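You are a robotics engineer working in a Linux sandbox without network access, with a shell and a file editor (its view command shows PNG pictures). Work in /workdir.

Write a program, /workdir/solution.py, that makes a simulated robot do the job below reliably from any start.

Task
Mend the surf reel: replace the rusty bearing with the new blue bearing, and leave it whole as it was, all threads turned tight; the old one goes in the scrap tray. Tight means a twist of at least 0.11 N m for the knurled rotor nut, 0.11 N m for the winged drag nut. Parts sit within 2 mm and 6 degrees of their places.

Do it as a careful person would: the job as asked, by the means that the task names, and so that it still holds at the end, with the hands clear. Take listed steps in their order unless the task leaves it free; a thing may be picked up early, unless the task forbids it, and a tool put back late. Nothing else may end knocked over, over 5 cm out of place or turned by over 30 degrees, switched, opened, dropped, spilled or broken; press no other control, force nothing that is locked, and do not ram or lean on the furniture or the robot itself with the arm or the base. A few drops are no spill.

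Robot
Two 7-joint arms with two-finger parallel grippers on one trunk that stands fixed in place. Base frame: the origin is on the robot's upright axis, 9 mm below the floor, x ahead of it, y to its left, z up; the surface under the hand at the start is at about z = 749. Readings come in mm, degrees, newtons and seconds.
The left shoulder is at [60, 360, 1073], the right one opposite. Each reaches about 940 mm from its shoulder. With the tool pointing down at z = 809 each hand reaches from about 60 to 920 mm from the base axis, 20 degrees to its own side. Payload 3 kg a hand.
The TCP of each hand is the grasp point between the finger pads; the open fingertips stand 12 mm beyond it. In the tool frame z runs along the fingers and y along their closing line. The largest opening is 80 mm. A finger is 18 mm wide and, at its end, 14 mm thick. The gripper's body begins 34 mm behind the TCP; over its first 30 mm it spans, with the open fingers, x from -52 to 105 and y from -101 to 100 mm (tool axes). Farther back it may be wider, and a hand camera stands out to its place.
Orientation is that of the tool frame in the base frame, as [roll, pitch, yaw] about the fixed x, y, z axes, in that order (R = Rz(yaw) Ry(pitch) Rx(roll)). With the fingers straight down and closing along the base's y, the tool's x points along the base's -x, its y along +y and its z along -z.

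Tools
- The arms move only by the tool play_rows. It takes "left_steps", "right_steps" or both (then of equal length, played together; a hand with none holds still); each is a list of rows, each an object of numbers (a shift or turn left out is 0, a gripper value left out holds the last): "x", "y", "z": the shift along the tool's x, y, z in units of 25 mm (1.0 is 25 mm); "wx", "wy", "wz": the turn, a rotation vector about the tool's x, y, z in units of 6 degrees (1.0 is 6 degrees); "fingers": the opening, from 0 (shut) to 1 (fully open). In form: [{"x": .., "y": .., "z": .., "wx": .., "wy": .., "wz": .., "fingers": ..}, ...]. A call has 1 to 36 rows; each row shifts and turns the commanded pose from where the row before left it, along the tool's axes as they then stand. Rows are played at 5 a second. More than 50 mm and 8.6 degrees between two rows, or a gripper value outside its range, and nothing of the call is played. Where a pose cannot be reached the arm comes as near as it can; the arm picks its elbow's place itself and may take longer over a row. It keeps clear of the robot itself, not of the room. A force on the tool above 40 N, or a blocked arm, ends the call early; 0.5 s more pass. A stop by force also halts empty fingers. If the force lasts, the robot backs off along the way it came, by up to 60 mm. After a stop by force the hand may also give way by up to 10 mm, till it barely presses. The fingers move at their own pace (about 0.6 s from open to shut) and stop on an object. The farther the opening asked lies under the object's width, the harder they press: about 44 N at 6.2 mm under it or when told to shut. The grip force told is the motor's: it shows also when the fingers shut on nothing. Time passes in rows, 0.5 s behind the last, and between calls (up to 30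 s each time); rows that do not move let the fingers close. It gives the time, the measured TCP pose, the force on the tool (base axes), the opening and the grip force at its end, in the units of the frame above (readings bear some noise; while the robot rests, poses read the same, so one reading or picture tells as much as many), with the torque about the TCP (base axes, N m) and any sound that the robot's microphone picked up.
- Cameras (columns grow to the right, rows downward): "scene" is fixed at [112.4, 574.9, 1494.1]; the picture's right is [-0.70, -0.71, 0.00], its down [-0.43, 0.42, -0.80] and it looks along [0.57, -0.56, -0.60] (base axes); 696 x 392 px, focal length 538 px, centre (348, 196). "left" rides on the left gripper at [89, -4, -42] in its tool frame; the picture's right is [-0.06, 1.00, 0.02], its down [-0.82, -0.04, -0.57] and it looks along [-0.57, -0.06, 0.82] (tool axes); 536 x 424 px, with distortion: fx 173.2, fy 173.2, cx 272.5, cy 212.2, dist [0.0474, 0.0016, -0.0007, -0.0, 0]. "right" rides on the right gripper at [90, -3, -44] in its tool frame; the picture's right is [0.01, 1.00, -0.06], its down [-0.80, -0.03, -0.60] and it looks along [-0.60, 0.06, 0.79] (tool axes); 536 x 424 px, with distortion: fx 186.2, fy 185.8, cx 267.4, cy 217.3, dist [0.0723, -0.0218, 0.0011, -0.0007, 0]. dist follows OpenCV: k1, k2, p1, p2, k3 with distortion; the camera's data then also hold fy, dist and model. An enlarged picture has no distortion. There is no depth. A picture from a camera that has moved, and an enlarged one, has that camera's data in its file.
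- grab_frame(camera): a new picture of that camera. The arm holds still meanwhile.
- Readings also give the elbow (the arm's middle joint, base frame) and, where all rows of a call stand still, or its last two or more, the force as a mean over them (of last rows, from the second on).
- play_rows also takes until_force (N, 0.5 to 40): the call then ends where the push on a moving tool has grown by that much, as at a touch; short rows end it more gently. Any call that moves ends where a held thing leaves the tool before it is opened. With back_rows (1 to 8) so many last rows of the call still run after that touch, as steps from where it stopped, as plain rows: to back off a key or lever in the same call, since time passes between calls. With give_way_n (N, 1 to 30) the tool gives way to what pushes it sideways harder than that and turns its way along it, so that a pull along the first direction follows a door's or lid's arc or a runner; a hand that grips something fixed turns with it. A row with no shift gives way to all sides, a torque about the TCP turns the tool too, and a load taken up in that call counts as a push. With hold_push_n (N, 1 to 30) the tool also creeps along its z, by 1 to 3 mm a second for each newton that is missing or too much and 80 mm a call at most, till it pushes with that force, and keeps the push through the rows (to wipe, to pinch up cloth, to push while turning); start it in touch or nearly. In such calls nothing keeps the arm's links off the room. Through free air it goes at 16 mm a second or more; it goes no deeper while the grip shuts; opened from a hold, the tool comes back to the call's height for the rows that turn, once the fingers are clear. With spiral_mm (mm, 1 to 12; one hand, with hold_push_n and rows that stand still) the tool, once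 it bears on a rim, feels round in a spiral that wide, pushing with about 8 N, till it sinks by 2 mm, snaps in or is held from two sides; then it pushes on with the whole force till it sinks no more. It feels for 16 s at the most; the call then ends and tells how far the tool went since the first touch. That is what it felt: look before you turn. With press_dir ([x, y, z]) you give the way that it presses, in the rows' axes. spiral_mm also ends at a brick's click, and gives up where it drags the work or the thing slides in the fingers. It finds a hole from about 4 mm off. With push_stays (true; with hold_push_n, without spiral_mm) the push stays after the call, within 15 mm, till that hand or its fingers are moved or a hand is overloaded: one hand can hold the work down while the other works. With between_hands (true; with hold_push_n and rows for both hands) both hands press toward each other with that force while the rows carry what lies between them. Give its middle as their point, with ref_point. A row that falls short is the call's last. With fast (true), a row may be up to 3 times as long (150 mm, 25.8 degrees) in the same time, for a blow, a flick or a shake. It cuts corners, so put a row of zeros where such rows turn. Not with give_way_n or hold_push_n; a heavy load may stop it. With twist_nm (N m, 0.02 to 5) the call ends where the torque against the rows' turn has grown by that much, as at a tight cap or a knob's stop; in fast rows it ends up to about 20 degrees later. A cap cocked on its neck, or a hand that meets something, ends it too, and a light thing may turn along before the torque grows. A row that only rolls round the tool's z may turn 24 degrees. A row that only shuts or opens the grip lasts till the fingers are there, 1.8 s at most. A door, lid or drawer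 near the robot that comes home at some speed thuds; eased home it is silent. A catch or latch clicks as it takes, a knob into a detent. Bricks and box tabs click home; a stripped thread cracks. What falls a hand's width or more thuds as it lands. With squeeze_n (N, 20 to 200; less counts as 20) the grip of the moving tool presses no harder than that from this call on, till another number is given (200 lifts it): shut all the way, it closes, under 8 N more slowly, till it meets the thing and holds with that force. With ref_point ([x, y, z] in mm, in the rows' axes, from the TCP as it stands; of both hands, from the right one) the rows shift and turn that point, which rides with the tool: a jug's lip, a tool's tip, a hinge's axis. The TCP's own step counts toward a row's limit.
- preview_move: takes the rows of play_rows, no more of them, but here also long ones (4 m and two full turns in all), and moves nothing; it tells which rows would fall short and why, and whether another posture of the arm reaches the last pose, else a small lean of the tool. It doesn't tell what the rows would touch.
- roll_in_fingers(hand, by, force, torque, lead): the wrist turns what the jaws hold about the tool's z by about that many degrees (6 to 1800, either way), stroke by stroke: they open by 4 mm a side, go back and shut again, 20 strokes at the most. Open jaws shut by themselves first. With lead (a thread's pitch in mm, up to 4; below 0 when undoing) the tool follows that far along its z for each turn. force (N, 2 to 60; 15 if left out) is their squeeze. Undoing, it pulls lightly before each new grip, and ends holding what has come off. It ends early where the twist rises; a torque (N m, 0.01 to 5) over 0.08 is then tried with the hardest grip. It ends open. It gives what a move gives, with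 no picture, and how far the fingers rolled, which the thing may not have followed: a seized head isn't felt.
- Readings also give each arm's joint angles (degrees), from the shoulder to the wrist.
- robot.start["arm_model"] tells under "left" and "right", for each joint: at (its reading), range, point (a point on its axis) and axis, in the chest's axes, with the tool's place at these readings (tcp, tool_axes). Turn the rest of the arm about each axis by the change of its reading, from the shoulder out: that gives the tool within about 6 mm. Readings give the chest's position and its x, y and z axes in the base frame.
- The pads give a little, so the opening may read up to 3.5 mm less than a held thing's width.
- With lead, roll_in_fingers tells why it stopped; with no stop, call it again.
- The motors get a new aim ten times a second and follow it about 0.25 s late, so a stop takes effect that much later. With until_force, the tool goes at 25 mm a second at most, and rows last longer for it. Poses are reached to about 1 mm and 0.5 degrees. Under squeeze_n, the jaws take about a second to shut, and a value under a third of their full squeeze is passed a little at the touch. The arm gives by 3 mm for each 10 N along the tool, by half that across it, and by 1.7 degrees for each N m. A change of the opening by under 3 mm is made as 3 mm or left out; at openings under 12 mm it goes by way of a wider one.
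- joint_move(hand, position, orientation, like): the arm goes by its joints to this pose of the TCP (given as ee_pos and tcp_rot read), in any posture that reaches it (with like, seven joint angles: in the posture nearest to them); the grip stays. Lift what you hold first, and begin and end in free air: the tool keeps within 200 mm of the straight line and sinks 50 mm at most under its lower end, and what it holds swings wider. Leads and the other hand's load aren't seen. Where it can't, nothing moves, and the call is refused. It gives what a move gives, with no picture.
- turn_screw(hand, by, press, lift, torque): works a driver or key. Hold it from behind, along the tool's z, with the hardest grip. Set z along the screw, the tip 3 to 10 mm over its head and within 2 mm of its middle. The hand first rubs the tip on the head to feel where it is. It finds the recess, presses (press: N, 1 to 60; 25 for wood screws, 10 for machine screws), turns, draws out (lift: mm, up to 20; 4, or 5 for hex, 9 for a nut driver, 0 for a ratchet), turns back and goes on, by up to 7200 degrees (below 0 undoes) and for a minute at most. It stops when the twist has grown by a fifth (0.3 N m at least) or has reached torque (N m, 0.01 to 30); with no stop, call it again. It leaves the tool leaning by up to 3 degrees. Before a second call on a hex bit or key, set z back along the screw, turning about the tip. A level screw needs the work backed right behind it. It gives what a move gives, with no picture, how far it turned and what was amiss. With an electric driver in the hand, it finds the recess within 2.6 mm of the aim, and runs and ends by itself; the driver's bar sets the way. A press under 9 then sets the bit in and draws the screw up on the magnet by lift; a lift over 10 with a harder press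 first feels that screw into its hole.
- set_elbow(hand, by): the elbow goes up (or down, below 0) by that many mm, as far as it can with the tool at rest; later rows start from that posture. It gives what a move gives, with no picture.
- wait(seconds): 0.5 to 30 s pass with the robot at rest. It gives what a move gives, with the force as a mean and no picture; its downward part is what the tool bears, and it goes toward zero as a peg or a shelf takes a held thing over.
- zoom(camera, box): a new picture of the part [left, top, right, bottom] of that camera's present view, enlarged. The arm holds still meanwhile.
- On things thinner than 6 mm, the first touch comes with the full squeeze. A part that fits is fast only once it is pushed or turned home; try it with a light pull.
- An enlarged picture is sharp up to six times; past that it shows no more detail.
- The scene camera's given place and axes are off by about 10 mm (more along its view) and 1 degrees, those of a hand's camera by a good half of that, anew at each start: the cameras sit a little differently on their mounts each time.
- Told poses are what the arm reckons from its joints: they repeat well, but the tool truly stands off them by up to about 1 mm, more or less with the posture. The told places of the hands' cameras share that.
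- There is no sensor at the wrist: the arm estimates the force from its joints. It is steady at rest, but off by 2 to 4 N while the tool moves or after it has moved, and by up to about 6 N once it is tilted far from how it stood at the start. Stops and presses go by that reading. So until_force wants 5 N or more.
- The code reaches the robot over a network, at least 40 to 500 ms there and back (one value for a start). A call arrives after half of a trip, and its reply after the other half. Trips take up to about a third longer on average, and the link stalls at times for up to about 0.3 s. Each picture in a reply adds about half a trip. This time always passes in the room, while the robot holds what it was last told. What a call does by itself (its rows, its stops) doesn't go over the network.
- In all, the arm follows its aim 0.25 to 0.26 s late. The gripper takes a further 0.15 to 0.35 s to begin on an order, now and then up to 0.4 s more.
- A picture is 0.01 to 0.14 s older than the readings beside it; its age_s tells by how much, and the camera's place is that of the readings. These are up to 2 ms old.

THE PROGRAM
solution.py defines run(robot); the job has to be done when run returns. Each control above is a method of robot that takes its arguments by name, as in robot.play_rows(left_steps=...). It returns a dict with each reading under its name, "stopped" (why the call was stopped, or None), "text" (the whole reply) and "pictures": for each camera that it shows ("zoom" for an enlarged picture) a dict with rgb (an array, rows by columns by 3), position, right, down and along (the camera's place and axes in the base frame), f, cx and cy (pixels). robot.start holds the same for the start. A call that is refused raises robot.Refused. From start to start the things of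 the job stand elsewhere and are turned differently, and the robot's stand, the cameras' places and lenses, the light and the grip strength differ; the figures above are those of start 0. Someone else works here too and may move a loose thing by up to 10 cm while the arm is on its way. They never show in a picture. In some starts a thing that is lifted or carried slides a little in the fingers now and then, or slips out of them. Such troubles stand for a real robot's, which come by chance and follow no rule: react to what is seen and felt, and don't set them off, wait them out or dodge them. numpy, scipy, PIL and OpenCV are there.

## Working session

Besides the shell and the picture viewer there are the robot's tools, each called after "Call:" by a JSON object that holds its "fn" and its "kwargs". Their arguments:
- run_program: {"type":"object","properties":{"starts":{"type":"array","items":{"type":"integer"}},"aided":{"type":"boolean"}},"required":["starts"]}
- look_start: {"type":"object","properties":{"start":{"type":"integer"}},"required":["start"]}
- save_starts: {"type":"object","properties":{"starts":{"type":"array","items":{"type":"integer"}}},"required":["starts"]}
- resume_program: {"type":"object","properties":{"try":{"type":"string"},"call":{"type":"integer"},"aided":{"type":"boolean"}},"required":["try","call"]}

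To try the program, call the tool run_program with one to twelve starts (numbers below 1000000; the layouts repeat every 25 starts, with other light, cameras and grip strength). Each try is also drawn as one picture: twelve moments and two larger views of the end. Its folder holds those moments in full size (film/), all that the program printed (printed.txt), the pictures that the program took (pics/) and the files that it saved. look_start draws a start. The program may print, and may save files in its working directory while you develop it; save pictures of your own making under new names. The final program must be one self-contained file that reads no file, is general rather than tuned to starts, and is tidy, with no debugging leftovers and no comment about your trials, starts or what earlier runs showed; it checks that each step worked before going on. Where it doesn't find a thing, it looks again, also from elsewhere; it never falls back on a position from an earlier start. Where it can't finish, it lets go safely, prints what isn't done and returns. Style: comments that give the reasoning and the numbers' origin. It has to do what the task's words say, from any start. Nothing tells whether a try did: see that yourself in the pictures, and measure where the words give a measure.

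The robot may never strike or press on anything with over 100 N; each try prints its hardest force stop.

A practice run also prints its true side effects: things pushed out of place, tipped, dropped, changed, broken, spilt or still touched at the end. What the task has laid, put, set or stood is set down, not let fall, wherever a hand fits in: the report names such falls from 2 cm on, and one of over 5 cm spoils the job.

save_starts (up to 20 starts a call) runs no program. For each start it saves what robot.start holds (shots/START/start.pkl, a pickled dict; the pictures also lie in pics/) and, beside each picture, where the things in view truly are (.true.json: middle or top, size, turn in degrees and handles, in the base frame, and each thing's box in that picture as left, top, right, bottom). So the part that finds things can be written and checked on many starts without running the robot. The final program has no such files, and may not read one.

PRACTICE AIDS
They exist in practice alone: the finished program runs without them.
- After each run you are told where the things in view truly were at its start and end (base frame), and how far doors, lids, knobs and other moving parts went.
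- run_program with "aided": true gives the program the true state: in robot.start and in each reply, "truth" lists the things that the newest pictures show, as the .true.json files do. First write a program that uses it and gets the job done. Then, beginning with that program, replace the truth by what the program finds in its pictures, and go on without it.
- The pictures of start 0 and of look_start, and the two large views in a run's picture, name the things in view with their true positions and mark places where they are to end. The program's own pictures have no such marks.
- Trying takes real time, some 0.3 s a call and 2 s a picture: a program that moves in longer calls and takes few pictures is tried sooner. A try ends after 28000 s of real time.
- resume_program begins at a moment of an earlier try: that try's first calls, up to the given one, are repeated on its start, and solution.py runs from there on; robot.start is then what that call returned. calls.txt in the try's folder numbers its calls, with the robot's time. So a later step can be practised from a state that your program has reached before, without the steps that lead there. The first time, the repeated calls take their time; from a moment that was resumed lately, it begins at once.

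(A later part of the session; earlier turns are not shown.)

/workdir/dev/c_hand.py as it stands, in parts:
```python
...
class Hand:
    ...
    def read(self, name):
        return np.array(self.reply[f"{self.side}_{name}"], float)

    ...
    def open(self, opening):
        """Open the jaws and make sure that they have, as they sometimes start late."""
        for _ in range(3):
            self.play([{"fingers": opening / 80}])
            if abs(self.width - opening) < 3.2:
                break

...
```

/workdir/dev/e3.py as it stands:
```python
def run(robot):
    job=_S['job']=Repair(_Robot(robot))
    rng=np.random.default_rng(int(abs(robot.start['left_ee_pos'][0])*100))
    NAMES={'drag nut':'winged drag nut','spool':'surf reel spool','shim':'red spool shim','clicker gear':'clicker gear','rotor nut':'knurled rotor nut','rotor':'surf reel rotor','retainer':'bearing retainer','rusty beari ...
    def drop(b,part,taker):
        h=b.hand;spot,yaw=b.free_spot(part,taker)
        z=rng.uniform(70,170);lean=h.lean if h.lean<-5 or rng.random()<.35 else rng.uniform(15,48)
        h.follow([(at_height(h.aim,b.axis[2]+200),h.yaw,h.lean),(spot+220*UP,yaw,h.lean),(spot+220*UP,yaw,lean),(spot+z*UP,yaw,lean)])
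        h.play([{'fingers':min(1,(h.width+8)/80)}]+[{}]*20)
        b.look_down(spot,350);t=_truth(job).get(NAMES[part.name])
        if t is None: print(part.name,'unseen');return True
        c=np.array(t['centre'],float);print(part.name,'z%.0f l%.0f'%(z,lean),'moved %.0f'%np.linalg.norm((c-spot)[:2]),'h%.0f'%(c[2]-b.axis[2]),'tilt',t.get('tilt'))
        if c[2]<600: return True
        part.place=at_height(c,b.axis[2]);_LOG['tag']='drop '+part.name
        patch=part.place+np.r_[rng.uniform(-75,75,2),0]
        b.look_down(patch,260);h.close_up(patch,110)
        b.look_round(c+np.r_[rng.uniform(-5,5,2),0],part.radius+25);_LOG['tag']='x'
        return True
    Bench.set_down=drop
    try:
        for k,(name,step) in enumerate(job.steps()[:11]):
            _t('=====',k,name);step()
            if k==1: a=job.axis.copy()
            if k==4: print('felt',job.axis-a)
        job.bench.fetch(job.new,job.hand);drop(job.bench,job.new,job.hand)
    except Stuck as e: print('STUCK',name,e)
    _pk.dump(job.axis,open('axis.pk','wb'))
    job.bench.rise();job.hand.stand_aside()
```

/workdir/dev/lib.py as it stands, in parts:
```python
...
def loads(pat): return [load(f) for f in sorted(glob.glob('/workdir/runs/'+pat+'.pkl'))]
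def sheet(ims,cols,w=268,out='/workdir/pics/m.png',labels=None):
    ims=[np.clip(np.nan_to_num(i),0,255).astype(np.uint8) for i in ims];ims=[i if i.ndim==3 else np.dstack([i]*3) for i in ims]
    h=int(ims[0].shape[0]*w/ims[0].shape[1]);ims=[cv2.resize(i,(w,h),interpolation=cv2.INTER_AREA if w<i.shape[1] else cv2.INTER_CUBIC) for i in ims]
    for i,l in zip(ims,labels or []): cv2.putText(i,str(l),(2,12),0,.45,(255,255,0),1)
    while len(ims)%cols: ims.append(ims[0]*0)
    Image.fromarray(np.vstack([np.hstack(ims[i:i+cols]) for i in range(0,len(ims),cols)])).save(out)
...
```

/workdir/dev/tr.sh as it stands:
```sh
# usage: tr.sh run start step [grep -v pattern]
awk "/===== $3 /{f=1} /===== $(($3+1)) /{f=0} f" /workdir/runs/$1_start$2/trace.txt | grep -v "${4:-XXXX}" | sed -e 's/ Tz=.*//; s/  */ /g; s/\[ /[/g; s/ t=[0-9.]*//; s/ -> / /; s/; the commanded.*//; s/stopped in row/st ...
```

```bash
cd /workdir && for s in 4 6 8; do echo "--- $s"; sh dev/tr.sh 054 $s 13 "ring\|TRUTH.*rotor" | tail -32; done
```

```text
--- 4
===== 13 refit the retainer
 | stop 2 (left hand): force passed its limit at 40 N (the readings are from after the stop)
 travel -180 True #436 l at=[-189.4 -118.9 189.4] y=-180 l=0 w=14.1 F=[0. -0.1 -0.3]
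 roll 180 True #439 l at=[-189.1 -119.1 189.1] y=0 l=0 w=14.1 F=[0.7 0.2 -1.1]
 sight retainer True #441 l at=[-189.2 -119. 189.4] y=0 l=0 w=14.1 F=[0.6 0.1 -1.4]
 move -151.5 -35 True #444 l at=[-190. -119.7 23.4] y=-151 l=-35 w=42.9 F=[1.3 -0.3 -0.3]
 feel True #444 l at=[-190. -119.7 23.4] y=-151 l=-35 w=42.9 F=[1.3 -0.3 -0.3]
 travel -151.5 -35 43 True #444 l at=[-190. -119.7 23.4] y=-151 l=-35 w=42.9 F=[1.3 -0.3 -0.3]
 settle 0.6 None #444 l at=[-190. -119.7 23.4] y=-151 l=-35 w=42.9 F=[1.3 -0.3 -0.3]
 move -151.5 -35 True #445 l at=[-189.8 -119.7 -1. ] y=-151 l=-35 w=42.9 F=[1.6 -0.9 -0.9]
 feel True #445 l at=[-189.8 -119.7 -1. ] y=-151 l=-35 w=42.9 F=[1.6 -0.9 -0.9]
 move True #446 l at=[-189.6 -119.7 0. ] y=-151 l=-35 w=42.9 F=[1.8 -0.8 -0.7]
 move True #447 l at=[-190.4 -120.2 0. ] y=-151 l=-35 w=42.9 F=[1.5 -0.6 -0.4]
 settle 0.6 None #447 l at=[-190.4 -120.2 0. ] y=-151 l=-35 w=42.9 F=[1.5 -0.6 -0.4]
 grip retainer 200 True #448 l at=[-190.4 -120.1 -0.2] y=-151 l=-35 w=31.9 F=[1.6 -0.5 -0.4]
 pick retainer -151.5 True #448 l at=[-190.3 -120.1 -0. ] y=-151 l=-35 w=31.9 F=[1.6 -0.5 -0.4]
 fetch retainer None #448 l at=[-190.3 -120.1 -0. ] y=-151 l=-35 w=31.9 F=[1.6 -0.5 -0.4]
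 move -120.6 -35 True #450 l at=[-0.1 0.8 169.3] y=-121 l=-35 w=31.9 F=[0.2 0. 0.3]
 feel True #450 l at=[-0.1 0.8 169.3] y=-121 l=-35 w=31.9 F=[0.2 0. 0.3]
 travel -120.6 -35 True #450 l at=[-0.1 0.8 169.3] y=-121 l=-35 w=31.9 F=[0.2 0. 0.3]
 move True #453 l at=[-0.2 0.6 168.7] y=-121 l=-35 w=31.9 F=[0.1 0.3 0.1]
 move True #454 l at=[0.3 -0.1 169.3] y=-121 l=-35 w=31.9 F=[0. 0.3 0.1]
 settle None #454 l at=[0.3 -0.1 169.3] y=-121 l=-35 w=31.9 F=[0. 0.3 0.1]
 move -120.6 -35 True #455 l at=[-0.2 -0.2 160.6] y=-121 l=-35 w=31.9 F=[0. 0.3 0.6]
 feel True #455 l at=[-0.2 -0.2 160.6] y=-121 l=-35 w=31.9 F=[0. 0.3 0.6]
 move -120.6 -35 True #456 l at=[0.4 -0.3 91. ] y=-121 l=-35 w=31.9 F=[0.7 1.5 2.6]
 feel True #456 l at=[0.4 -0.3 91. ] y=-121 l=-35 w=31.9 F=[0.7 1.5 2.6]
--- 6
===== 13 refit the retainer
 | stop 2 (right hand): force passed its limit at 40 N (the readings are from after the stop)
 travel 180 True #429 r at=[-250. 49.9 190.5] y=180 l=0 w=14.0 F=[-0.3 0.7 0.7]
 roll -180 True #432 r at=[-249.3 49.3 190.6] y=0 l=0 w=14.0 F=[-0.2 2. 0.4]
 sight retainer True #434 r at=[-249.4 49.4 190.5] y=0 l=0 w=14.0 F=[-0.1 1.8 0.5]
 move 167.0 -35 True #437 r at=[-251. 49.4 24.7] y=167 l=-35 w=42.8 F=[-1.2 1.2 0.6]
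 feel True #437 r at=[-251. 49.4 24.7] y=167 l=-35 w=42.8 F=[-1.2 1.2 0.6]
 travel 167.0 -35 43 True #437 r at=[-251. 49.4 24.7] y=167 l=-35 w=42.8 F=[-1.2 1.2 0.6]
 move True #438 r at=[-249.9 49.7 23.6] y=167 l=-35 w=42.8 F=[-1.3 1.3 0.7]
 move True #439 r at=[-251.1 49.5 23.6] y=167 l=-35 w=42.8 F=[-0.3 1.2 0.5]
 settle 0.6 None #439 r at=[-251.1 49.5 23.6] y=167 l=-35 w=42.8 F=[-0.3 1.2 0.5]
 move 167.0 -35 True #440 r at=[-250.5 49.2 0. ] y=167 l=-35 w=42.8 F=[-0.3 1.5 -0.2]
 feel True #440 r at=[-250.5 49.2 0. ] y=167 l=-35 w=42.8 F=[-0.3 1.5 -0.2]
 settle 0.6 None #440 r at=[-250.5 49.2 0. ] y=167 l=-35 w=42.8 F=[-0.3 1.5 -0.2]
 grip retainer 200 True #441 r at=[-250.4 49.2 0.2] y=167 l=-35 w=31.9 F=[-0.1 1.5 -0.3]
 pick retainer 167.0 True #441 r at=[-250.6 49.2 0. ] y=167 l=-35 w=31.9 F=[-0.1 1.5 -0.3]
 fetch retainer None #441 r at=[-250.6 49.2 0. ] y=167 l=-35 w=31.9 F=[-0.1 1.5 -0.3]
 move 142.7 -35 True #443 r at=[-0.6 -0.6 168.3] y=143 l=-35 w=31.9 F=[-1.6 1.9 1.2]
 feel True #443 r at=[-0.6 -0.6 168.3] y=143 l=-35 w=31.9 F=[-1.6 1.9 1.2]
 travel 142.7 -35 True #443 r at=[-0.6 -0.6 168.3] y=143 l=-35 w=31.9 F=[-1.6 1.9 1.2]
 move True #446 r at=[0.3 0.2 168.5] y=143 l=-35 w=31.9 F=[-1.4 1.5 0.6]
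 settle None #446 r at=[0.3 0.2 168.5] y=143 l=-35 w=31.9 F=[-1.4 1.5 0.6]
 move 142.7 -35 True #447 r at=[0.3 0.4 159.8] y=143 l=-35 w=31.9 F=[-1.1 1.1 -0.2]
 feel True #447 r at=[0.3 0.4 159.8] y=143 l=-35 w=31.9 F=[-1.1 1.1 -0.2]
 | stop 18 (right hand): force changed by as much as was asked
 move 142.7 -35 False #448 r at=[0.1 0.3 91.1] y=143 l=-35 w=31.9 F=[-1.1 0.5 0.5]
 move 142.7 -35 True #449 r at=[-0. 0.4 94.1] y=143 l=-35 w=31.9 F=[-1.3 0.2 -0.2]
 move 142.7 -35 True #450 r at=[-0. 0.4 90.7] y=143 l=-35 w=31.9 F=[-1. 0.7 2.2]
 feel True #450 r at=[-0. 0.4 90.7] y=143 l=-35 w=31.9 F=[-1. 0.7 2.2]
--- 8
 | stop 2 (left hand): force passed its limit at 40 N (the readings are from after the stop)
 travel -180 True #433 l at=[-239.8 10.8 189.3] y=-180 l=0 w=13.5 F=[2.5 -1.5 -1.8]
 roll 180 True #436 l at=[-239.5 10. 189.6] y=0 l=0 w=13.5 F=[1.4 -2.5 1.2]
 sight retainer True #438 l at=[-239.5 10.2 189.7] y=0 l=0 w=13.5 F=[1.2 -3. 1.5]
 move -180.5 -35 True #441 l at=[-239.7 11. 23.5] y=-180 l=-35 w=42.5 F=[-0.7 0.8 -1.5]
 feel True #441 l at=[-239.7 11. 23.5] y=-180 l=-35 w=42.5 F=[-0.7 0.8 -1.5]
 travel -180.5 -35 43 True #441 l at=[-239.7 11. 23.5] y=-180 l=-35 w=42.5 F=[-0.7 0.8 -1.5]
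 move True #442 l at=[-239.9 9.2 23.7] y=-180 l=-35 w=42.5 F=[-0.2 1.2 -1.5]
 move True #443 l at=[-240.1 9.7 24.6] y=-180 l=-35 w=42.5 F=[0. 1.4 -1.5]
 settle 0.6 None #443 l at=[-240.1 9.7 24.6] y=-180 l=-35 w=42.5 F=[0. 1.4 -1.5]
 move -180.5 -35 True #444 l at=[-239.3 9.9 0.5] y=-180 l=-35 w=42.5 F=[0.6 1.3 -0.1]
 feel True #444 l at=[-239.3 9.9 0.5] y=-180 l=-35 w=42.5 F=[0.6 1.3 -0.1]
 move True #445 l at=[-240.9 9.9 -0.4] y=-180 l=-35 w=42.5 F=[1.1 1.6 0.3]
 move True #446 l at=[-240. 9.8 0.3] y=-180 l=-35 w=42.5 F=[1.2 1.1 -0.3]
 settle 0.6 None #446 l at=[-240. 9.8 0.3] y=-180 l=-35 w=42.5 F=[1.2 1.1 -0.3]
 grip retainer 200 True #447 l at=[-239.9 10.1 0.3] y=-180 l=-35 w=32.0 F=[1.3 1.1 -0.6]
 pick retainer -180.5 True #447 l at=[-240. 10.1 -0. ] y=-180 l=-35 w=32.0 F=[1.3 1.1 -0.6]
 fetch retainer None #447 l at=[-240. 10.1 -0. ] y=-180 l=-35 w=32.0 F=[1.3 1.1 -0.6]
 move -136.3 -35 True #449 l at=[0.5 -0. 169.1] y=-136 l=-35 w=32.0 F=[1.4 0.3 2.1]
 feel True #449 l at=[0.5 -0. 169.1] y=-136 l=-35 w=32.0 F=[1.4 0.3 2.1]
 travel -136.3 -35 True #449 l at=[0.5 -0. 169.1] y=-136 l=-35 w=32.0 F=[1.4 0.3 2.1]
 move True #452 l at=[0.5 -0.1 169.2] y=-136 l=-35 w=32.0 F=[1.4 0.2 2.1]
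 move True #453 l at=[-0.4 0.4 169.1] y=-136 l=-35 w=32.0 F=[1.8 0. 2.2]
 move True #454 l at=[0.2 0.1 168.2] y=-136 l=-35 w=32.0 F=[2. -0.7 2. ]
 settle None #454 l at=[0.2 0.1 168.2] y=-136 l=-35 w=32.0 F=[2. -0.7 2. ]
 move -136.3 -35 True #455 l at=[0.3 -0.1 159.3] y=-136 l=-35 w=32.0 F=[1.6 -0.1 3.7]
 feel True #455 l at=[0.3 -0.1 159.3] y=-136 l=-35 w=32.0 F=[1.6 -0.1 3.7]
 | stop 18 (left hand): force changed by as much as was asked
 move -136.3 -35 False #456 l at=[-0. -0.3 90.7] y=-136 l=-35 w=32.0 F=[2.8 -0.4 2.9]
 move -136.3 -35 True #457 l at=[0.6 0.1 93.5] y=-136 l=-35 w=32.0 F=[2.3 -0.7 1.7]
 move -136.3 -35 True #458 l at=[0.5 0.2 91. ] y=-136 l=-35 w=32.0 F=[3.2 -0.4 4.5]
 feel True #458 l at=[0.5 0.2 91. ] y=-136 l=-35 w=32.0 F=[3.2 -0.4 4.5]
```

```bash
cd /workdir && sh dev/tr.sh 054 9 17 "ring\|TRUTH.*rotor\|move True\|settle" | head -70; echo; sh dev/tr.sh 054 9 19 "ring\|TRUTH.*rotor\|move True\|settle" | head -60
```

```text
===== 17 refit the clicker gear
 travel 0 True #615 r at=[-180.3 30. 189.9] y=0 l=0 w=24.4 F=[1.2 0. 0.8]
 roll 180 True #618 r at=[-179.8 29.5 190.3] y=180 l=0 w=24.4 F=[0.1 -0.1 -0.4]
 sight clicker gear False #620 r at=[-180. 29.9 190.2] y=180 l=0 w=24.4 F=[-0.4 -1.2 -0.9]
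 travel 0 True #621 r at=[-239.9 -2.1 260. ] y=0 l=0 w=24.4 F=[0.1 -0.2 -0.3]
 travel 0 True #624 r at=[-180.5 30.2 189.5] y=0 l=0 w=24.4 F=[-0.8 -1.8 -0.5]
 roll 180 True #627 r at=[-181. 30.1 189.5] y=180 l=0 w=24.4 F=[-0.1 -1.3 -0.4]
 sight clicker gear False #629 r at=[-181. 29.9 189.4] y=180 l=0 w=24.4 F=[-0.3 -1.4 0.6]
 travel 0 True #630 r at=[-89.4 -1. 260.3] y=0 l=0 w=24.4 F=[-0.6 -0.3 -0.2]
 travel 0 True #633 r at=[-181.1 29.7 189.1] y=0 l=0 w=24.4 F=[0.4 -0.4 0.5]
 roll 180 True #636 r at=[-180.8 30.5 190.3] y=180 l=0 w=24.4 F=[0.3 -0.5 -1.1]
 sight clicker gear False #638 r at=[-180.8 30.2 190.1] y=180 l=0 w=24.4 F=[-0.2 -0.9 -0.6]
 travel 0 True #639 r at=[-242. 147. 259.] y=0 l=0 w=24.4 F=[0.6 -1.1 -0.1]
 TRUTH None scrap tray None [4.8 -153.3 3.3] -123.0 None
 travel 0 True #642 r at=[-91.3 148.9 260.3] y=0 l=0 w=24.4 F=[1. -0.6 0.3]
 travel 0 True #645 r at=[-237.6 -152.4 260.1] y=0 l=0 w=24.4 F=[0.7 -1. -0.2]
 travel 0 True #648 r at=[-88.7 -149.8 259.9] y=0 l=0 w=24.4 F=[-0.8 -0.9 -0.3]
 travel 0 True #651 r at=[29.1 -10.2 260.7] y=0 l=0 w=24.4 F=[0.1 -1.5 0.3]
 travel 0 True #654 r at=[24.5 16.1 190.6] y=0 l=0 w=24.4 F=[0.5 0.1 0. ]
 roll 180 True #657 r at=[24.6 16.4 189.8] y=180 l=0 w=24.4 F=[-0.5 -1.2 0.5]
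 sight clicker gear False #659 r at=[24.6 16.1 189.9] y=180 l=0 w=24.4 F=[0.2 -0.4 0.9]
 travel 0 True #660 r at=[-17.7 108.1 258.8] y=0 l=0 w=24.4 F=[1.2 -0.3 -0.2]
 travel 0 True #663 r at=[-37.5 46.9 190. ] y=0 l=0 w=24.4 F=[0.5 -1.4 -0.6]
 roll 180 True #666 r at=[-37.7 47. 190.2] y=180 l=0 w=24.4 F=[0.2 -1.4 0.4]
 sight clicker gear False #668 r at=[-37.6 47.3 190.2] y=180 l=0 w=24.4 F=[0.5 -0.5 -0.2]
 travel 0 True #669 r at=[-244. 297.2 259.6] y=0 l=0 w=24.4 F=[-0.3 -1.2 0.3]
 travel 0 True #672 r at=[-143. 253.1 259. ] y=0 l=0 w=24.4 F=[-0.5 -1.4 0.6]
 travel 0 True #675 r at=[61.3 -148.8 260.5] y=0 l=0 w=24.4 F=[0.5 -0.3 -0.2]
 travel 0 True #678 r at=[57.6 -60.5 190.5] y=0 l=0 w=24.4 F=[-0.4 -2.2 0.3]
 roll 180 True #681 r at=[57.7 -60.5 190.6] y=180 l=0 w=24.4 F=[-0.1 -0.2 -0.2]
 sight clicker gear False #683 r at=[57.7 -60.4 190.6] y=180 l=0 w=24.4 F=[-0.1 -0.5 -0.5]
 travel 0 True #684 r at=[-237.1 -302.5 260.8] y=0 l=0 w=24.4 F=[-1.1 -0.7 -0.1]
 TRUTH None brass drive gear None [-168.2 -598.3 4.3] -69.0 0
 TRUTH None pinion gear None [-115.2 -631.3 7.3] -48.0 0
 travel 0 True #687 r at=[-86.7 -300.6 260.7] y=0 l=0 w=24.4 F=[-1.2 -1.2 0.5]
 TRUTH None white spacer sleeve None [24.8 -619.3 8.3] -140.0 0
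 travel 0 True #690 r at=[-79.4 196. 259.3] y=0 l=0 w=24.4 F=[-0.1 -0.5 0. ]
 travel 0 True #693 r at=[63.2 -298.8 261. ] y=0 l=0 w=24.4 F=[0.7 -0.4 -0.5]
 travel 90 True #696 r at=[-241.3 -2.6 259.9] y=90 l=0 w=24.4 F=[-0.5 -1.1 -0.4]
 travel 0 True #699 r at=[-181. 30.2 190.2] y=0 l=0 w=24.4 F=[-1.3 0.1 -0.5]
 roll 180 True #702 r at=[-180.9 29.4 189.6] y=180 l=0 w=24.4 F=[-0.3 -0.7 0.8]
 sight clicker gear True #704 r at=[-180.7 29.6 189.9] y=180 l=0 w=24.4 F=[-0.9 -0.4 0.5]
 move 0.0 0.0 True #707 r at=[-180.3 29.7 10.5] y=0 l=0 w=24.4 F=[-0.1 -1.2 0.5]
 feel True #707 r at=[-180.3 29.7 10.5] y=0 l=0 w=24.4 F=[-0.1 -1.2 0.5]
 travel 0.0 0.0 24 True #707 r at=[-180.3 29.7 10.5] y=0 l=0 w=24.4 F=[-0.1 -1.2 0.5]
 move True #708 r at=[-180.2 30.7 10.4] y=0 l=0 w=24.4 F=[-0.4 -2.2 0.5]
 move 0.0 0.0 True #709 r at=[-180.1 30.2 -0.2] y=0 l=0 w=24.4 F=[0.5 -0.8 0.1]
 feel True #709 r at=[-180.1 30.2 -0.2] y=0 l=0 w=24.4 F=[0.5 -0.8 0.1]
 grip clicker gear 200 True #710 r at=[-180.2 30. -0.3] y=0 l=0 w=14.0 F=[0.8 -0.8 1.5]
 pick clicker gear 0.0 True #710 r at=[-180.1 30. 0. ] y=0 l=0 w=14.0 F=[0.8 -0.8 1.5]
 fetch clicker gear None #710 r at=[-180.1 30. 0. ] y=0 l=0 w=14.0 F=[0.8 -0.8 1.5]
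 move 90.5 0.0 True #712 r at=[-0.1 0.6 168.4] y=90 l=0 w=14.0 F=[0.3 0. 0.7]
 feel True #712 r at=[-0.1 0.6 168.4] y=90 l=0 w=14.0 F=[0.3 0. 0.7]
 travel 90.5 0.0 True #712 r at=[-0.1 0.6 168.4] y=90 l=0 w=14.0 F=[0.3 0. 0.7]
 TRUTH None clicker gear [-180.2 30.7 2.3] [-0.2 1.7 171.3] -90.0 0
 move True #715 r at=[-0.1 0.4 169.7] y=90 l=0 w=14.0 F=[-0.1 0.1 -0.5]
 move True #716 r at=[0.2 -0.6 168.9] y=90 l=0 w=14.0 F=[0.2 0.5 0.1]
 move True #717 r at=[-0.1 0.8 168.6] y=90 l=0 w=14.0 F=[-0.5 -0.6 0.7]
 move True #718 r at=[0. -0.6 169.7] y=90 l=0 w=14.0 F=[-0.6 -1.1 0.6]
 move True #719 r at=[-0.2 0.7 168.5] y=90 l=0 w=14.0 F=[-0.2 -1.2 0.1]
 move True #720 r at=[0.1 -0.4 168.8] y=90 l=0 w=14.0 F=[-0.8 -0.6 -0.7]
 move 90.5 0.0 True #721 r at=[0.5 -0.4 160.1] y=90 l=0 w=14.0 F=[-0.3 -0.8 0.3]
 feel True #721 r at=[0.5 -0.4 160.1] y=90 l=0 w=14.0 F=[-0.3 -0.8 0.3]
 move 90.5 0.0 True #722 r at=[0.5 -0.2 120.7] y=90 l=0 w=14.0 F=[1.2 -0.8 3.1]
 feel True #722 r at=[0.5 -0.2 120.7] y=90 l=0 w=14.0 F=[1.2 -0.8 3.1]

===== 19 refit the spool
 travel 180 True #747 r at=[-160.2 -120.4 190.2] y=180 l=0 w=30.7 F=[1.1 -0.1 0.4]
 TRUTH None red spool shim [-0.2 1.7 171.3] [-0.2 0.7 129.3] -59.0 0
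 roll -180 True #750 r at=[-160.3 -120.8 190.3] y=0 l=0 w=30.7 F=[0. -0.5 -0.6]
 sight spool True #752 r at=[-160.5 -120.3 189.9] y=0 l=0 w=30.7 F=[0.3 -0.9 -0.2]
 move -30.0 0.0 True #755 r at=[-160.1 -121. 15.1] y=-30 l=0 w=69.7 F=[0.9 -0.3 0.7]
 feel True #755 r at=[-160.1 -121. 15.1] y=-30 l=0 w=69.7 F=[0.9 -0.3 0.7]
 travel -30.0 0.0 70 True #755 r at=[-160.1 -121. 15.1] y=-30 l=0 w=69.7 F=[0.9 -0.3 0.7]
 move True #756 r at=[-160.3 -120.1 15.1] y=-30 l=0 w=69.7 F=[0.8 -0.4 0.7]
 move -30.0 0.0 True #757 r at=[-160.4 -119.9 -0.2] y=-30 l=0 w=69.7 F=[0.2 -0.3 0. ]
 feel True #757 r at=[-160.4 -119.9 -0.2] y=-30 l=0 w=69.7 F=[0.2 -0.3 0. ]
 grip spool 200 False #758 r at=[-160.2 -120.1 -0.1] y=-30 l=0 w=0.0 F=[0.2 -0.3 -0.3]
 pick spool -30.0 False #759 r at=[-160.2 -120. -0.1] y=-30 l=0 w=70.3 F=[0.2 -0.3 -0.1]
 travel 0 True #760 r at=[-159.9 -119.6 190.1] y=0 l=0 w=70.3 F=[-0.4 -0.5 -0.8]
 TRUTH None surf reel spool [-159.2 -119.3 24.3] [-165.2 -191.3 24.3] -90.0 0
 roll 180 True #763 r at=[-160.7 -118.9 190.2] y=180 l=0 w=70.3 F=[1.3 -1.3 -0.8]
 sight spool False #765 r at=[-160.5 -119. 190.1] y=180 l=0 w=70.3 F=[1.2 -1.5 -0.6]
 travel 0 True #766 r at=[-88.5 -150.8 260.1] y=0 l=0 w=70.3 F=[-0.4 0.2 -0.1]
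 travel 0 True #769 r at=[-166.4 -191.5 190.4] y=0 l=0 w=70.3 F=[0.8 0.7 0.4]
 roll 180 True #772 r at=[-166. -192. 190.5] y=180 l=0 w=70.3 F=[-0.7 -0.7 0.6]
 sight spool True #774 r at=[-166.1 -192.3 190.2] y=180 l=0 w=70.3 F=[-0.6 -0.9 0.1]
 move 0.0 0.0 True #777 r at=[-166. -191.6 14.9] y=0 l=0 w=70.3 F=[-1.1 -0.2 1.1]
 feel True #777 r at=[-166. -191.6 14.9] y=0 l=0 w=70.3 F=[-1.1 -0.2 1.1]
 travel 0.0 0.0 70 True #777 r at=[-166. -191.6 14.9] y=0 l=0 w=70.3 F=[-1.1 -0.2 1.1]
 move 0.0 0.0 True #778 r at=[-165.8 -192. 0.2] y=0 l=0 w=70.3 F=[0.1 -0.8 1.1]
 feel True #778 r at=[-165.8 -192. 0.2] y=0 l=0 w=70.3 F=[0.1 -0.8 1.1]
 grip spool 200 True #779 r at=[-165.9 -192.1 0.2] y=0 l=0 w=54.0 F=[0.1 -0.7 1. ]
 pick spool 0.0 True #779 r at=[-166.2 -192.1 0. ] y=0 l=0 w=54.0 F=[0.1 -0.7 1. ]
 fetch spool None #779 r at=[-166.2 -192.1 0. ] y=0 l=0 w=54.0 F=[0.1 -0.7 1. ]
 move 0.5 0.0 True #781 r at=[-0.4 0.8 169.2] y=0 l=0 w=54.0 F=[-0.5 -1.1 -1.3]
 feel True #781 r at=[-0.4 0.8 169.2] y=0 l=0 w=54.0 F=[-0.5 -1.1 -1.3]
 travel 0.5 0.0 True #781 r at=[-0.4 0.8 169.2] y=0 l=0 w=54.0 F=[-0.5 -1.1 -1.3]
 TRUTH None surf reel spool [-165.2 -191.3 24.3] [-0.2 1.7 193.3] -90.0 0
 move True #784 r at=[-0.3 0.7 168.9] y=0 l=0 w=54.0 F=[-0.5 -1.2 -1.2]
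 move True #785 r at=[-0.1 -0.2 169.6] y=0 l=0 w=54.0 F=[0.4 -0.3 -1. ]
 move 0.5 0.0 True #786 r at=[-0. 0. 159.8] y=0 l=0 w=54.0 F=[-0.3 -0.8 -0.3]
 feel True #786 r at=[-0. 0. 159.8] y=0 l=0 w=54.0 F=[-0.3 -0.8 -0.3]
 move 0.5 0.0 True #787 r at=[0.4 -0.2 108. ] y=0 l=0 w=54.0 F=[-1.4 -1.7 2.3]
 feel True #787 r at=[0.4 -0.2 108. ] y=0 l=0 w=54.0 F=[-1.4 -1.7 2.3]
```

```bash
cd /workdir && sh dev/tr.sh 054 9 17 | grep ring | head -12; sh dev/tr.sh 054 7 17 | grep "ring\|sight\|pick" | head -12; grep -h "ring clicker" runs/054_start*/trace.txt | awk '{print $NF}' | tr '\n' ' '; cat > /tmp/a.py <<'E'
exec(open('/workdir/dev/lib.py').read())
ds=loads('054_start9/v*17-gear')[:2]+loads('054_start7/v*17-gear')[:2]+loads('054_start4/v03[89]*')+loads('054_start0/v*17-gear')[:2]
sheet([d['view'].rgb for d in ds],4,360,labels=[d['file'][14:] for d in ds])
E
python3 /tmp/a.py
```

```text
 ring clicker gear [-180.4 30.3 0. ] 0.45
 ring clicker gear [-180.1 30.1 0. ] 0.66
 ring clicker gear [-181.2 30.3 0. ] 0.66
 ring clicker gear [-180.5 30.6 0. ] 0.42
 ring clicker gear [-180. 30.1 0. ] 0.64
 ring clicker gear [-180.9 30.1 0. ] 0.69
 ring clicker gear [-180.5 30.3 0. ] 0.44
 ring clicker gear [-179.9 30.3 0. ] 0.66
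 ring clicker gear [-339.1 88.1 0. ] 0.09
 ring clicker gear [-67.4 232.9 0. ] 0.07
 ring clicker gear [-337.1 -197.4 -0. ] 0.15
 ring clicker gear [-159.2 -118.1 0. ] 0.16
 ring clicker gear [-179.9 30.3 0. ] 0.55
 ring clicker gear [-180.1 30. 0. ] 0.67
 sight clicker gear True #780 r at=[-180.2 29.6 190. ] y=180 l=0 w=24.5 F=[0.2 -1.5 1.9]
 pick clicker gear 0.0 True #786 r at=[-180. 30. 0.] y=0 l=0 w=14.0 F=[0.7 0. -0.4]
 ring clicker gear [-149.8 70.5 0. ] 0.58
 ring clicker gear [-150. 70.4 0. ] 0.66
 sight clicker gear True #806 r at=[-150.1 69.5 190.6] y=180 l=0 w=24.0 F=[0.5 -0.1 0.1]
 pick clicker gear 0.0 True #815 r at=[-149.9 70.4 0. ] y=0 l=0 w=14.0 F=[0.6 0.9 2.6]
0.69 0.69 0.66 0.57 0.64 0.61 0.69 0.62 0.55 0.67 0.58 0.66 0.68 0.65 0.45 0.66 0.66 0.42 0.64 0.69 0.44 0.66 0.09 0.07 0.15 0.16 0.57 0.24 0.46 0.46 0.44 0.39 0.07 0.07 0.36 0.43 0.46 0.14 0.1 0.28 0.16 0.79 0.45 0.63 
```

View /workdir/pics/m.png

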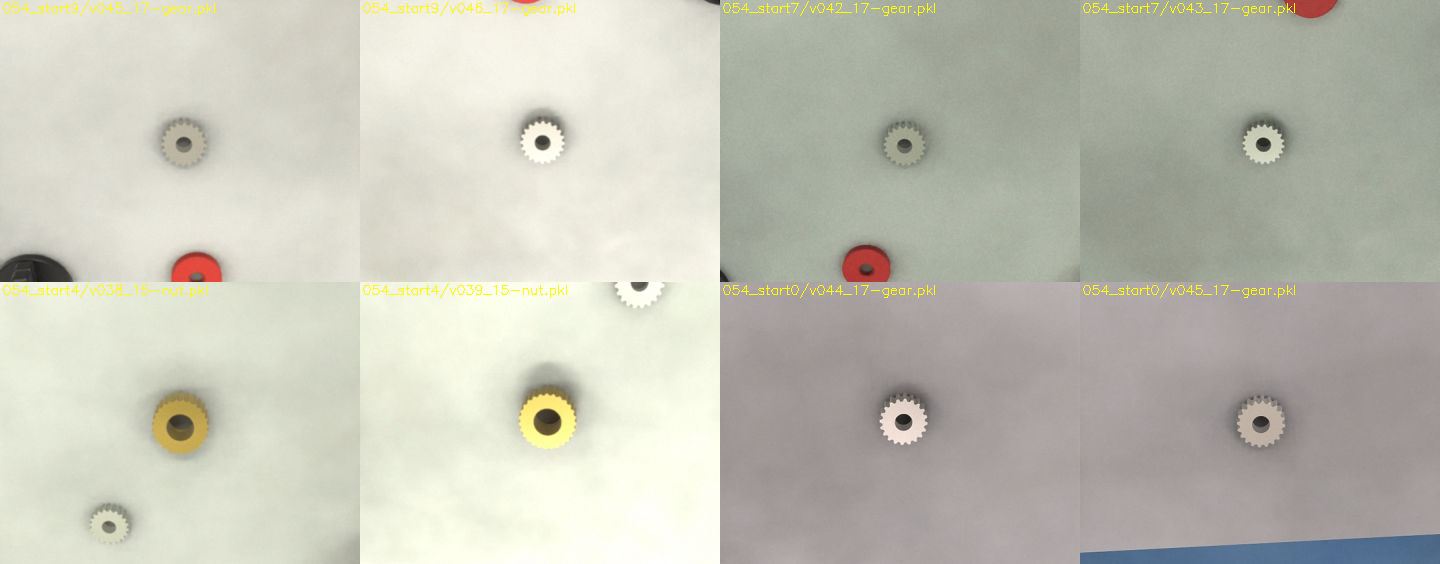

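```bash
cd /workdir && cat runs/055_start*/printed.txt | grep -v "^felt\|^!!" | sort | awk '{printf "%s; ", $0} END{print ""}' | fold -w 220; grep -H "!!" runs/05[1-5]_start*/printed.txt | grep "left the tool" | cut -c1-110
```

```text
STUCK take off the retainer the retainer won't come off; STUCK take off the retainer the retainer won't come off; STUCK take off the retainer the retainer won't come off; STUCK take off the retainer the retainer won't co
me off; STUCK take off the rusty bearing the blue bearing wasn't found; blue bearing unseen; blue bearing unseen; blue bearing unseen; blue bearing unseen; blue bearing unseen; blue bearing z128 l0 moved 22 h6 tilt 0; bl
ue bearing z99 l19 moved 61 h5 tilt 0; clicker gear unseen; clicker gear unseen; clicker gear unseen; clicker gear unseen; clicker gear unseen; clicker gear z109 l0 moved 8 h8 tilt 90; clicker gear z111 l35 moved 26 h7 t
ilt 90; clicker gear z120 l0 moved 3 h3 tilt 0; clicker gear z121 l29 moved 56 h7 tilt 90; clicker gear z168 l0 moved 1 h2 tilt 0; clicker gear z169 l44 moved 135 h9 tilt 180; clicker gear z170 l35 moved 201 h7 tilt 90; 
drag nut unseen; drag nut z116 l0 moved 21 h9 tilt 0; drag nut z119 l0 moved 6 h9 tilt 0; drag nut z121 l0 moved 7 h9 tilt 0; drag nut z135 l15 moved 22 h8 tilt 180; drag nut z147 l47 moved 134 h9 tilt 0; drag nut z77 l0
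 moved 6 h9 tilt 0; drag nut z92 l39 moved 137 h16 tilt 0; drag nut z94 l39 moved 136 h7 tilt 133; drag nut z95 l0 moved 4 h9 tilt 0; drag nut z96 l19 moved 51 h8 tilt 0; drag nut z99 l20 moved 57 h12 tilt 11; retainer u
nseen; retainer unseen; retainer unseen; retainer unseen; retainer unseen; retainer z153 l-35 moved 1 h5 tilt 0; retainer z77 l-35 moved 1 h5 tilt 0; retainer z86 l-35 moved 6 h4 tilt 0; rotor nut unseen; rotor nut unsee
n; rotor nut unseen; rotor nut unseen; rotor nut unseen; rotor nut unseen; rotor nut z129 l47 moved 71 h9 tilt 162; rotor nut z147 l0 moved 2 h6 tilt 0; rotor nut z162 l29 moved 238 h6 tilt 180; rotor nut z77 l18 moved 1
60 h5 tilt 0; rotor nut z86 l0 moved 15 h10 tilt 90; rotor nut z99 l20 moved 96 h7 tilt 0; rotor unseen; rotor unseen; rotor unseen; rotor unseen; rotor unseen; rotor unseen; rotor z108 l27 moved 21 h27 tilt 0; rotor z12
0 l25 moved 111 h22 tilt 73; rotor z142 l24 moved 156 h22 tilt 73; rotor z156 l0 moved 77 h25 tilt 73; rotor z164 l22 moved 174 h23 tilt 72; rotor z93 l19 moved 53 h22 tilt 73; rusty bearing unseen; rusty bearing unseen;
 rusty bearing unseen; rusty bearing unseen; rusty bearing unseen; rusty bearing z109 l-40 moved 2 h6 tilt 0; rusty bearing z113 l-40 moved 17 h5 tilt 0; rusty bearing z166 l-40 moved 45 h4 tilt 180; shim unseen; shim un
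seen; shim z101 l37 moved 43 h2 tilt 180; shim z107 l0 moved 2 h2 tilt 0; shim z109 l0 moved 6 h2 tilt 0; shim z136 l0 moved 1 h1 tilt 0; shim z139 l40 moved 54 h2 tilt 0; shim z158 l41 moved 139 h2 tilt 180; shim z163 l
0 moved 4 h2 tilt 0; shim z164 l36 moved 36 h2 tilt 0; shim z166 l34 moved 27 h3 tilt 180; shim z91 l0 moved 24 h3 tilt 0; spool unseen; spool unseen; spool z106 l32 moved 10 h23 tilt 0; spool z113 l19 moved 198 h27 tilt
 93; spool z120 l0 moved 57 h24 tilt 0; spool z131 l32 moved 58 h29 tilt 93; spool z153 l33 moved 143 h24 tilt 180; spool z157 l16 moved 70 h29 tilt 93; spool z162 l0 moved 1 h24 tilt 0; spool z164 l33 moved 363 h28 tilt
 93; spool z78 l40 moved 26 h24 tilt 0; spool z80 l28 moved 142 h27 tilt 171; 
runs/054_start2/printed.txt:!! 771.8 11 tray stopped in row 14 (right hand): the held thing left the tool; the
runs/054_start3/printed.txt:!! 1547.2 18 shim stopped in row 3 (left hand): the held thing left the tool; the 
runs/054_start7/printed.txt:!! 1658.8 18 shim stopped in row 19 (right hand): the held thing left the tool; th
runs/054_start7/printed.txt:!! 1746.9 19 spool stopped in row 4 (right hand): the held thing left the tool; th
runs/055_start33/printed.txt:!! 653.3 x stopped in row 25 (left hand): the held thing left the tool; the comma
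```

```bash
cd /workdir && cat > /tmp/a.py <<'E'
exec(open('/workdir/dev/lib.py').read())
NAMES={'drag nut':'winged drag nut','spool':'surf reel spool','shim':'red spool shim','clicker gear':'clicker gear','rotor nut':'knurled rotor nut','rotor':'surf reel rotor','retainer':'bearing retainer','rusty bearing':'rusty bearing','blue bearing':'blue bearing'}
ims=[];lab=[]
for n in NAMES:
  for s in range(25,37):
    ds=loads(f'055_start{s}/v???_drop-'+n.replace(' ','-'))
    if len(ds)<3: continue
    t=ds[1]['tr'].get(NAMES[n]) or ds[2]['tr'].get(NAMES[n])
    if t and (t.get('tilt') or 0)>10:
        for d in ds[1:3]: ims.append(d['view'].rgb[30:-30,70:-70]);lab.append(f"{s} {n} {t['tilt']}")
print(len(ims))
sheet(ims,8,200,labels=lab)
E
python3 /tmp/a.py
```

```text
52
```

View /workdir/pics/m.png

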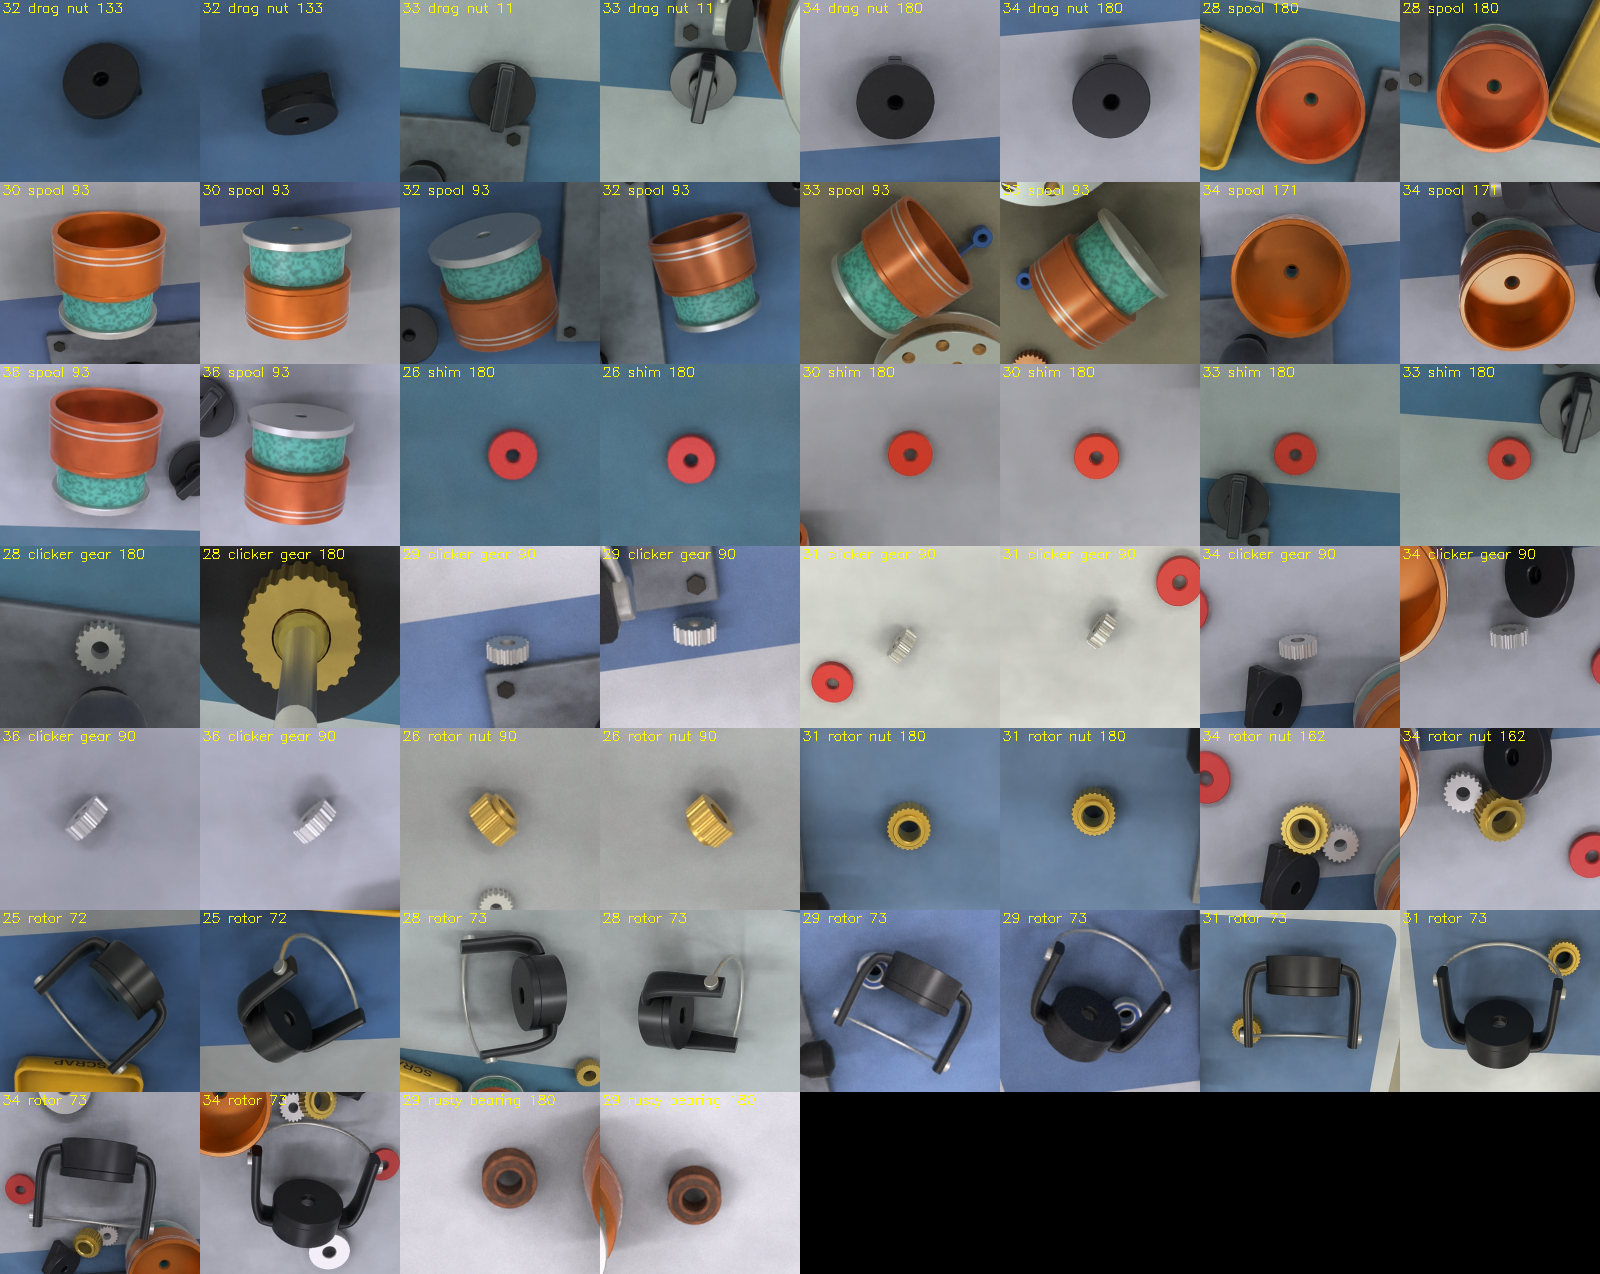

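```bash
cd /workdir && for r in 054_start2 054_start3 054_start7 055_start33; do echo "--- $r"; grep -h -B2 -A2 "left the tool\|heard" runs/$r/trace.txt | sed -e 's/ Tz=.*//; s/  */ /g; s/\[ /[/g; s/ -> / /; s/; the commanded.*//' | cut -c1-140; done
```

```text
--- 054_start2
 pick rusty bearing 42.1 True #347 t=768.2 r at=[-290.1 -42.1 0. ] y=42 l=0 w=20.7 g=44 F=[0.4 -0.2 -1.4]
 fetch rusty bearing None #347 t=768.2 r at=[-290.1 -42.1 0. ] y=42 l=0 w=20.7 g=44 F=[0.4 -0.2 -1.4]
 | heard: thud
 | stopped in row 14 (right hand): the held thing left the tool
 travel 0.0 True #349 t=772.6 r at=[-5.2 -157.2 220.7] y=0 l=0 w=0.0 g=34 F=[0.6 0.6 0.7]
 TRUTH None rusty bearing [-290.4 -42.1 4.2] [46.6 -112.1 10.2] 10.0 90
--- 054_start3
 pick shim 0.0 True #762 t=1541.8 l at=[-119.9 -39.6 0. ] y=0 l=0 w=20.3 g=31 F=[0.1 -1.8 0.9]
 fetch shim None #762 t=1541.8 l at=[-119.9 -39.6 0. ] y=0 l=0 w=20.3 g=31 F=[0.1 -1.8 0.9]
 | stopped in row 3 (left hand): the held thing left the tool
 move -95.0 0.0 False #764 t=1547.2 l at=[0.4 0.3 178.1] y=-95 l=0 w=0.0 g=24 F=[1.7 -0.2 1.1]
 feel False #764 t=1547.2 l at=[0.4 0.3 178.1] y=-95 l=0 w=0.0 g=24 F=[1.7 -0.2 1.1]
--- 054_start7
 pick shim 0.0 True #835 t=1654.5 r at=[-120.1 10.1 -0. ] y=0 l=0 w=20.2 g=34 F=[0.2 0.3 0.8]
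 fetch shim None #835 t=1654.5 r at=[-120.1 10.1 -0. ] y=0 l=0 w=20.2 g=34 F=[0.2 0.3 0.8]
 | heard: thud
 | stopped in row 19 (right hand): the held thing left the tool
 move 95.0 0.0 True #838 t=1661.2 r at=[0.2 -0.1 168.8] y=95 l=0 w=0.0 g=26 F=[0.7 0.8 0.6]
 feel True #838 t=1661.2 r at=[0.2 -0.1 168.8] y=95 l=0 w=0.0 g=26 F=[0.7 0.8 0.6]
--
 pick spool -30.0 True #893 t=1745.4 r at=[-192.4 -111.4 0. ] y=-30 l=0 w=53.5 g=34 F=[-0.2 0. 2.2]
 fetch spool None #893 t=1745.4 r at=[-192.4 -111.4 0. ] y=-30 l=0 w=53.5 g=34 F=[-0.2 0. 2.2]
 | stopped in row 4 (right hand): the held thing left the tool
 move 5.0 0.0 True #896 t=1750.9 r at=[-0.1 -0. 169.1] y=5 l=0 w=0.0 g=24 F=[0. 0.5 2. ]
 feel True #896 t=1750.9 r at=[-0.1 -0. 169.1] y=5 l=0 w=0.0 g=24 F=[0. 0.5 2. ]
--- 055_start33
 move 1.0 0.0 True #131 t=225.1 l at=[-0.5 0.2 171.8] y=1 l=0 w=53.9 g=32 F=[1.6 0.9 -3.4]
 feel True #131 t=225.1 l at=[-0.5 0.2 171.8] y=1 l=0 w=53.9 g=32 F=[1.6 0.9 -3.4]
 | heard: thud
 travel 0.0 True #134 t=236.5 l at=[-149.9 50.1 349.8] y=0 l=0 w=62.0 g=0 F=[-0.7 2.1 -1.9]
 TRUTH None red spool shim None [0.3 -0.2 129.2] -89.0 0
--
 move -89.0 0.0 True #168 t=286.2 l at=[0.1 0.1 171.6] y=-89 l=0 w=20.5 g=33 F=[-0.9 1.3 -1.5]
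 feel True #168 t=286.2 l at=[0.1 0.1 171.6] y=-89 l=0 w=20.5 g=33 F=[-0.9 1.3 -1.5]
 | heard: thud
 travel 0.0 True #171 t=300.2 l at=[-130.2 50.4 349.9] y=0 l=0 w=28.5 g=0 F=[0.1 2.6 -1.5]
 TRUTH None clicker gear None [-0.7 -0. 123.4] -89.0 0
--
 move -89.0 0.0 True #194 t=331.6 l at=[-0.7 -0.2 172.1] y=-89 l=0 w=13.9 g=32 F=[0. 0.4 -0.8]
 feel True #194 t=331.6 l at=[-0.7 -0.2 172.1] y=-89 l=0 w=13.9 g=32 F=[0. 0.4 -0.8]
 | heard: thud
 travel 0.0 True #197 t=345.5 l at=[-130.6 20.6 350.1] y=0 l=0 w=22.0 g=0 F=[0.1 1.7 -0.6]
===== 7 take off the rotor nut
--
 move 1.0 0.0 False #337 t=647.0 l at=[0.3 -0.4 85.9] y=1 l=0 w=7.1 g=32 F=[0.1 1.9 -0.9]
 move 1.0 0.0 True #338 t=647.8 l at=[-0. 0.7 84.2] y=1 l=0 w=7.1 g=32 F=[1.2 0.9 1.3]
 | stopped in row 25 (left hand): the held thing left the tool
 move 1.0 0.0 False #339 t=653.3 l at=[-0.4 1. 132.5] y=1 l=0 w=0.0 g=24 F=[0.1 0.6 0.1]
 feel False #339 t=653.3 l at=[-0.4 1. 132.5] y=1 l=0 w=0.0 g=24 F=[0.1 0.6 0.1]
```

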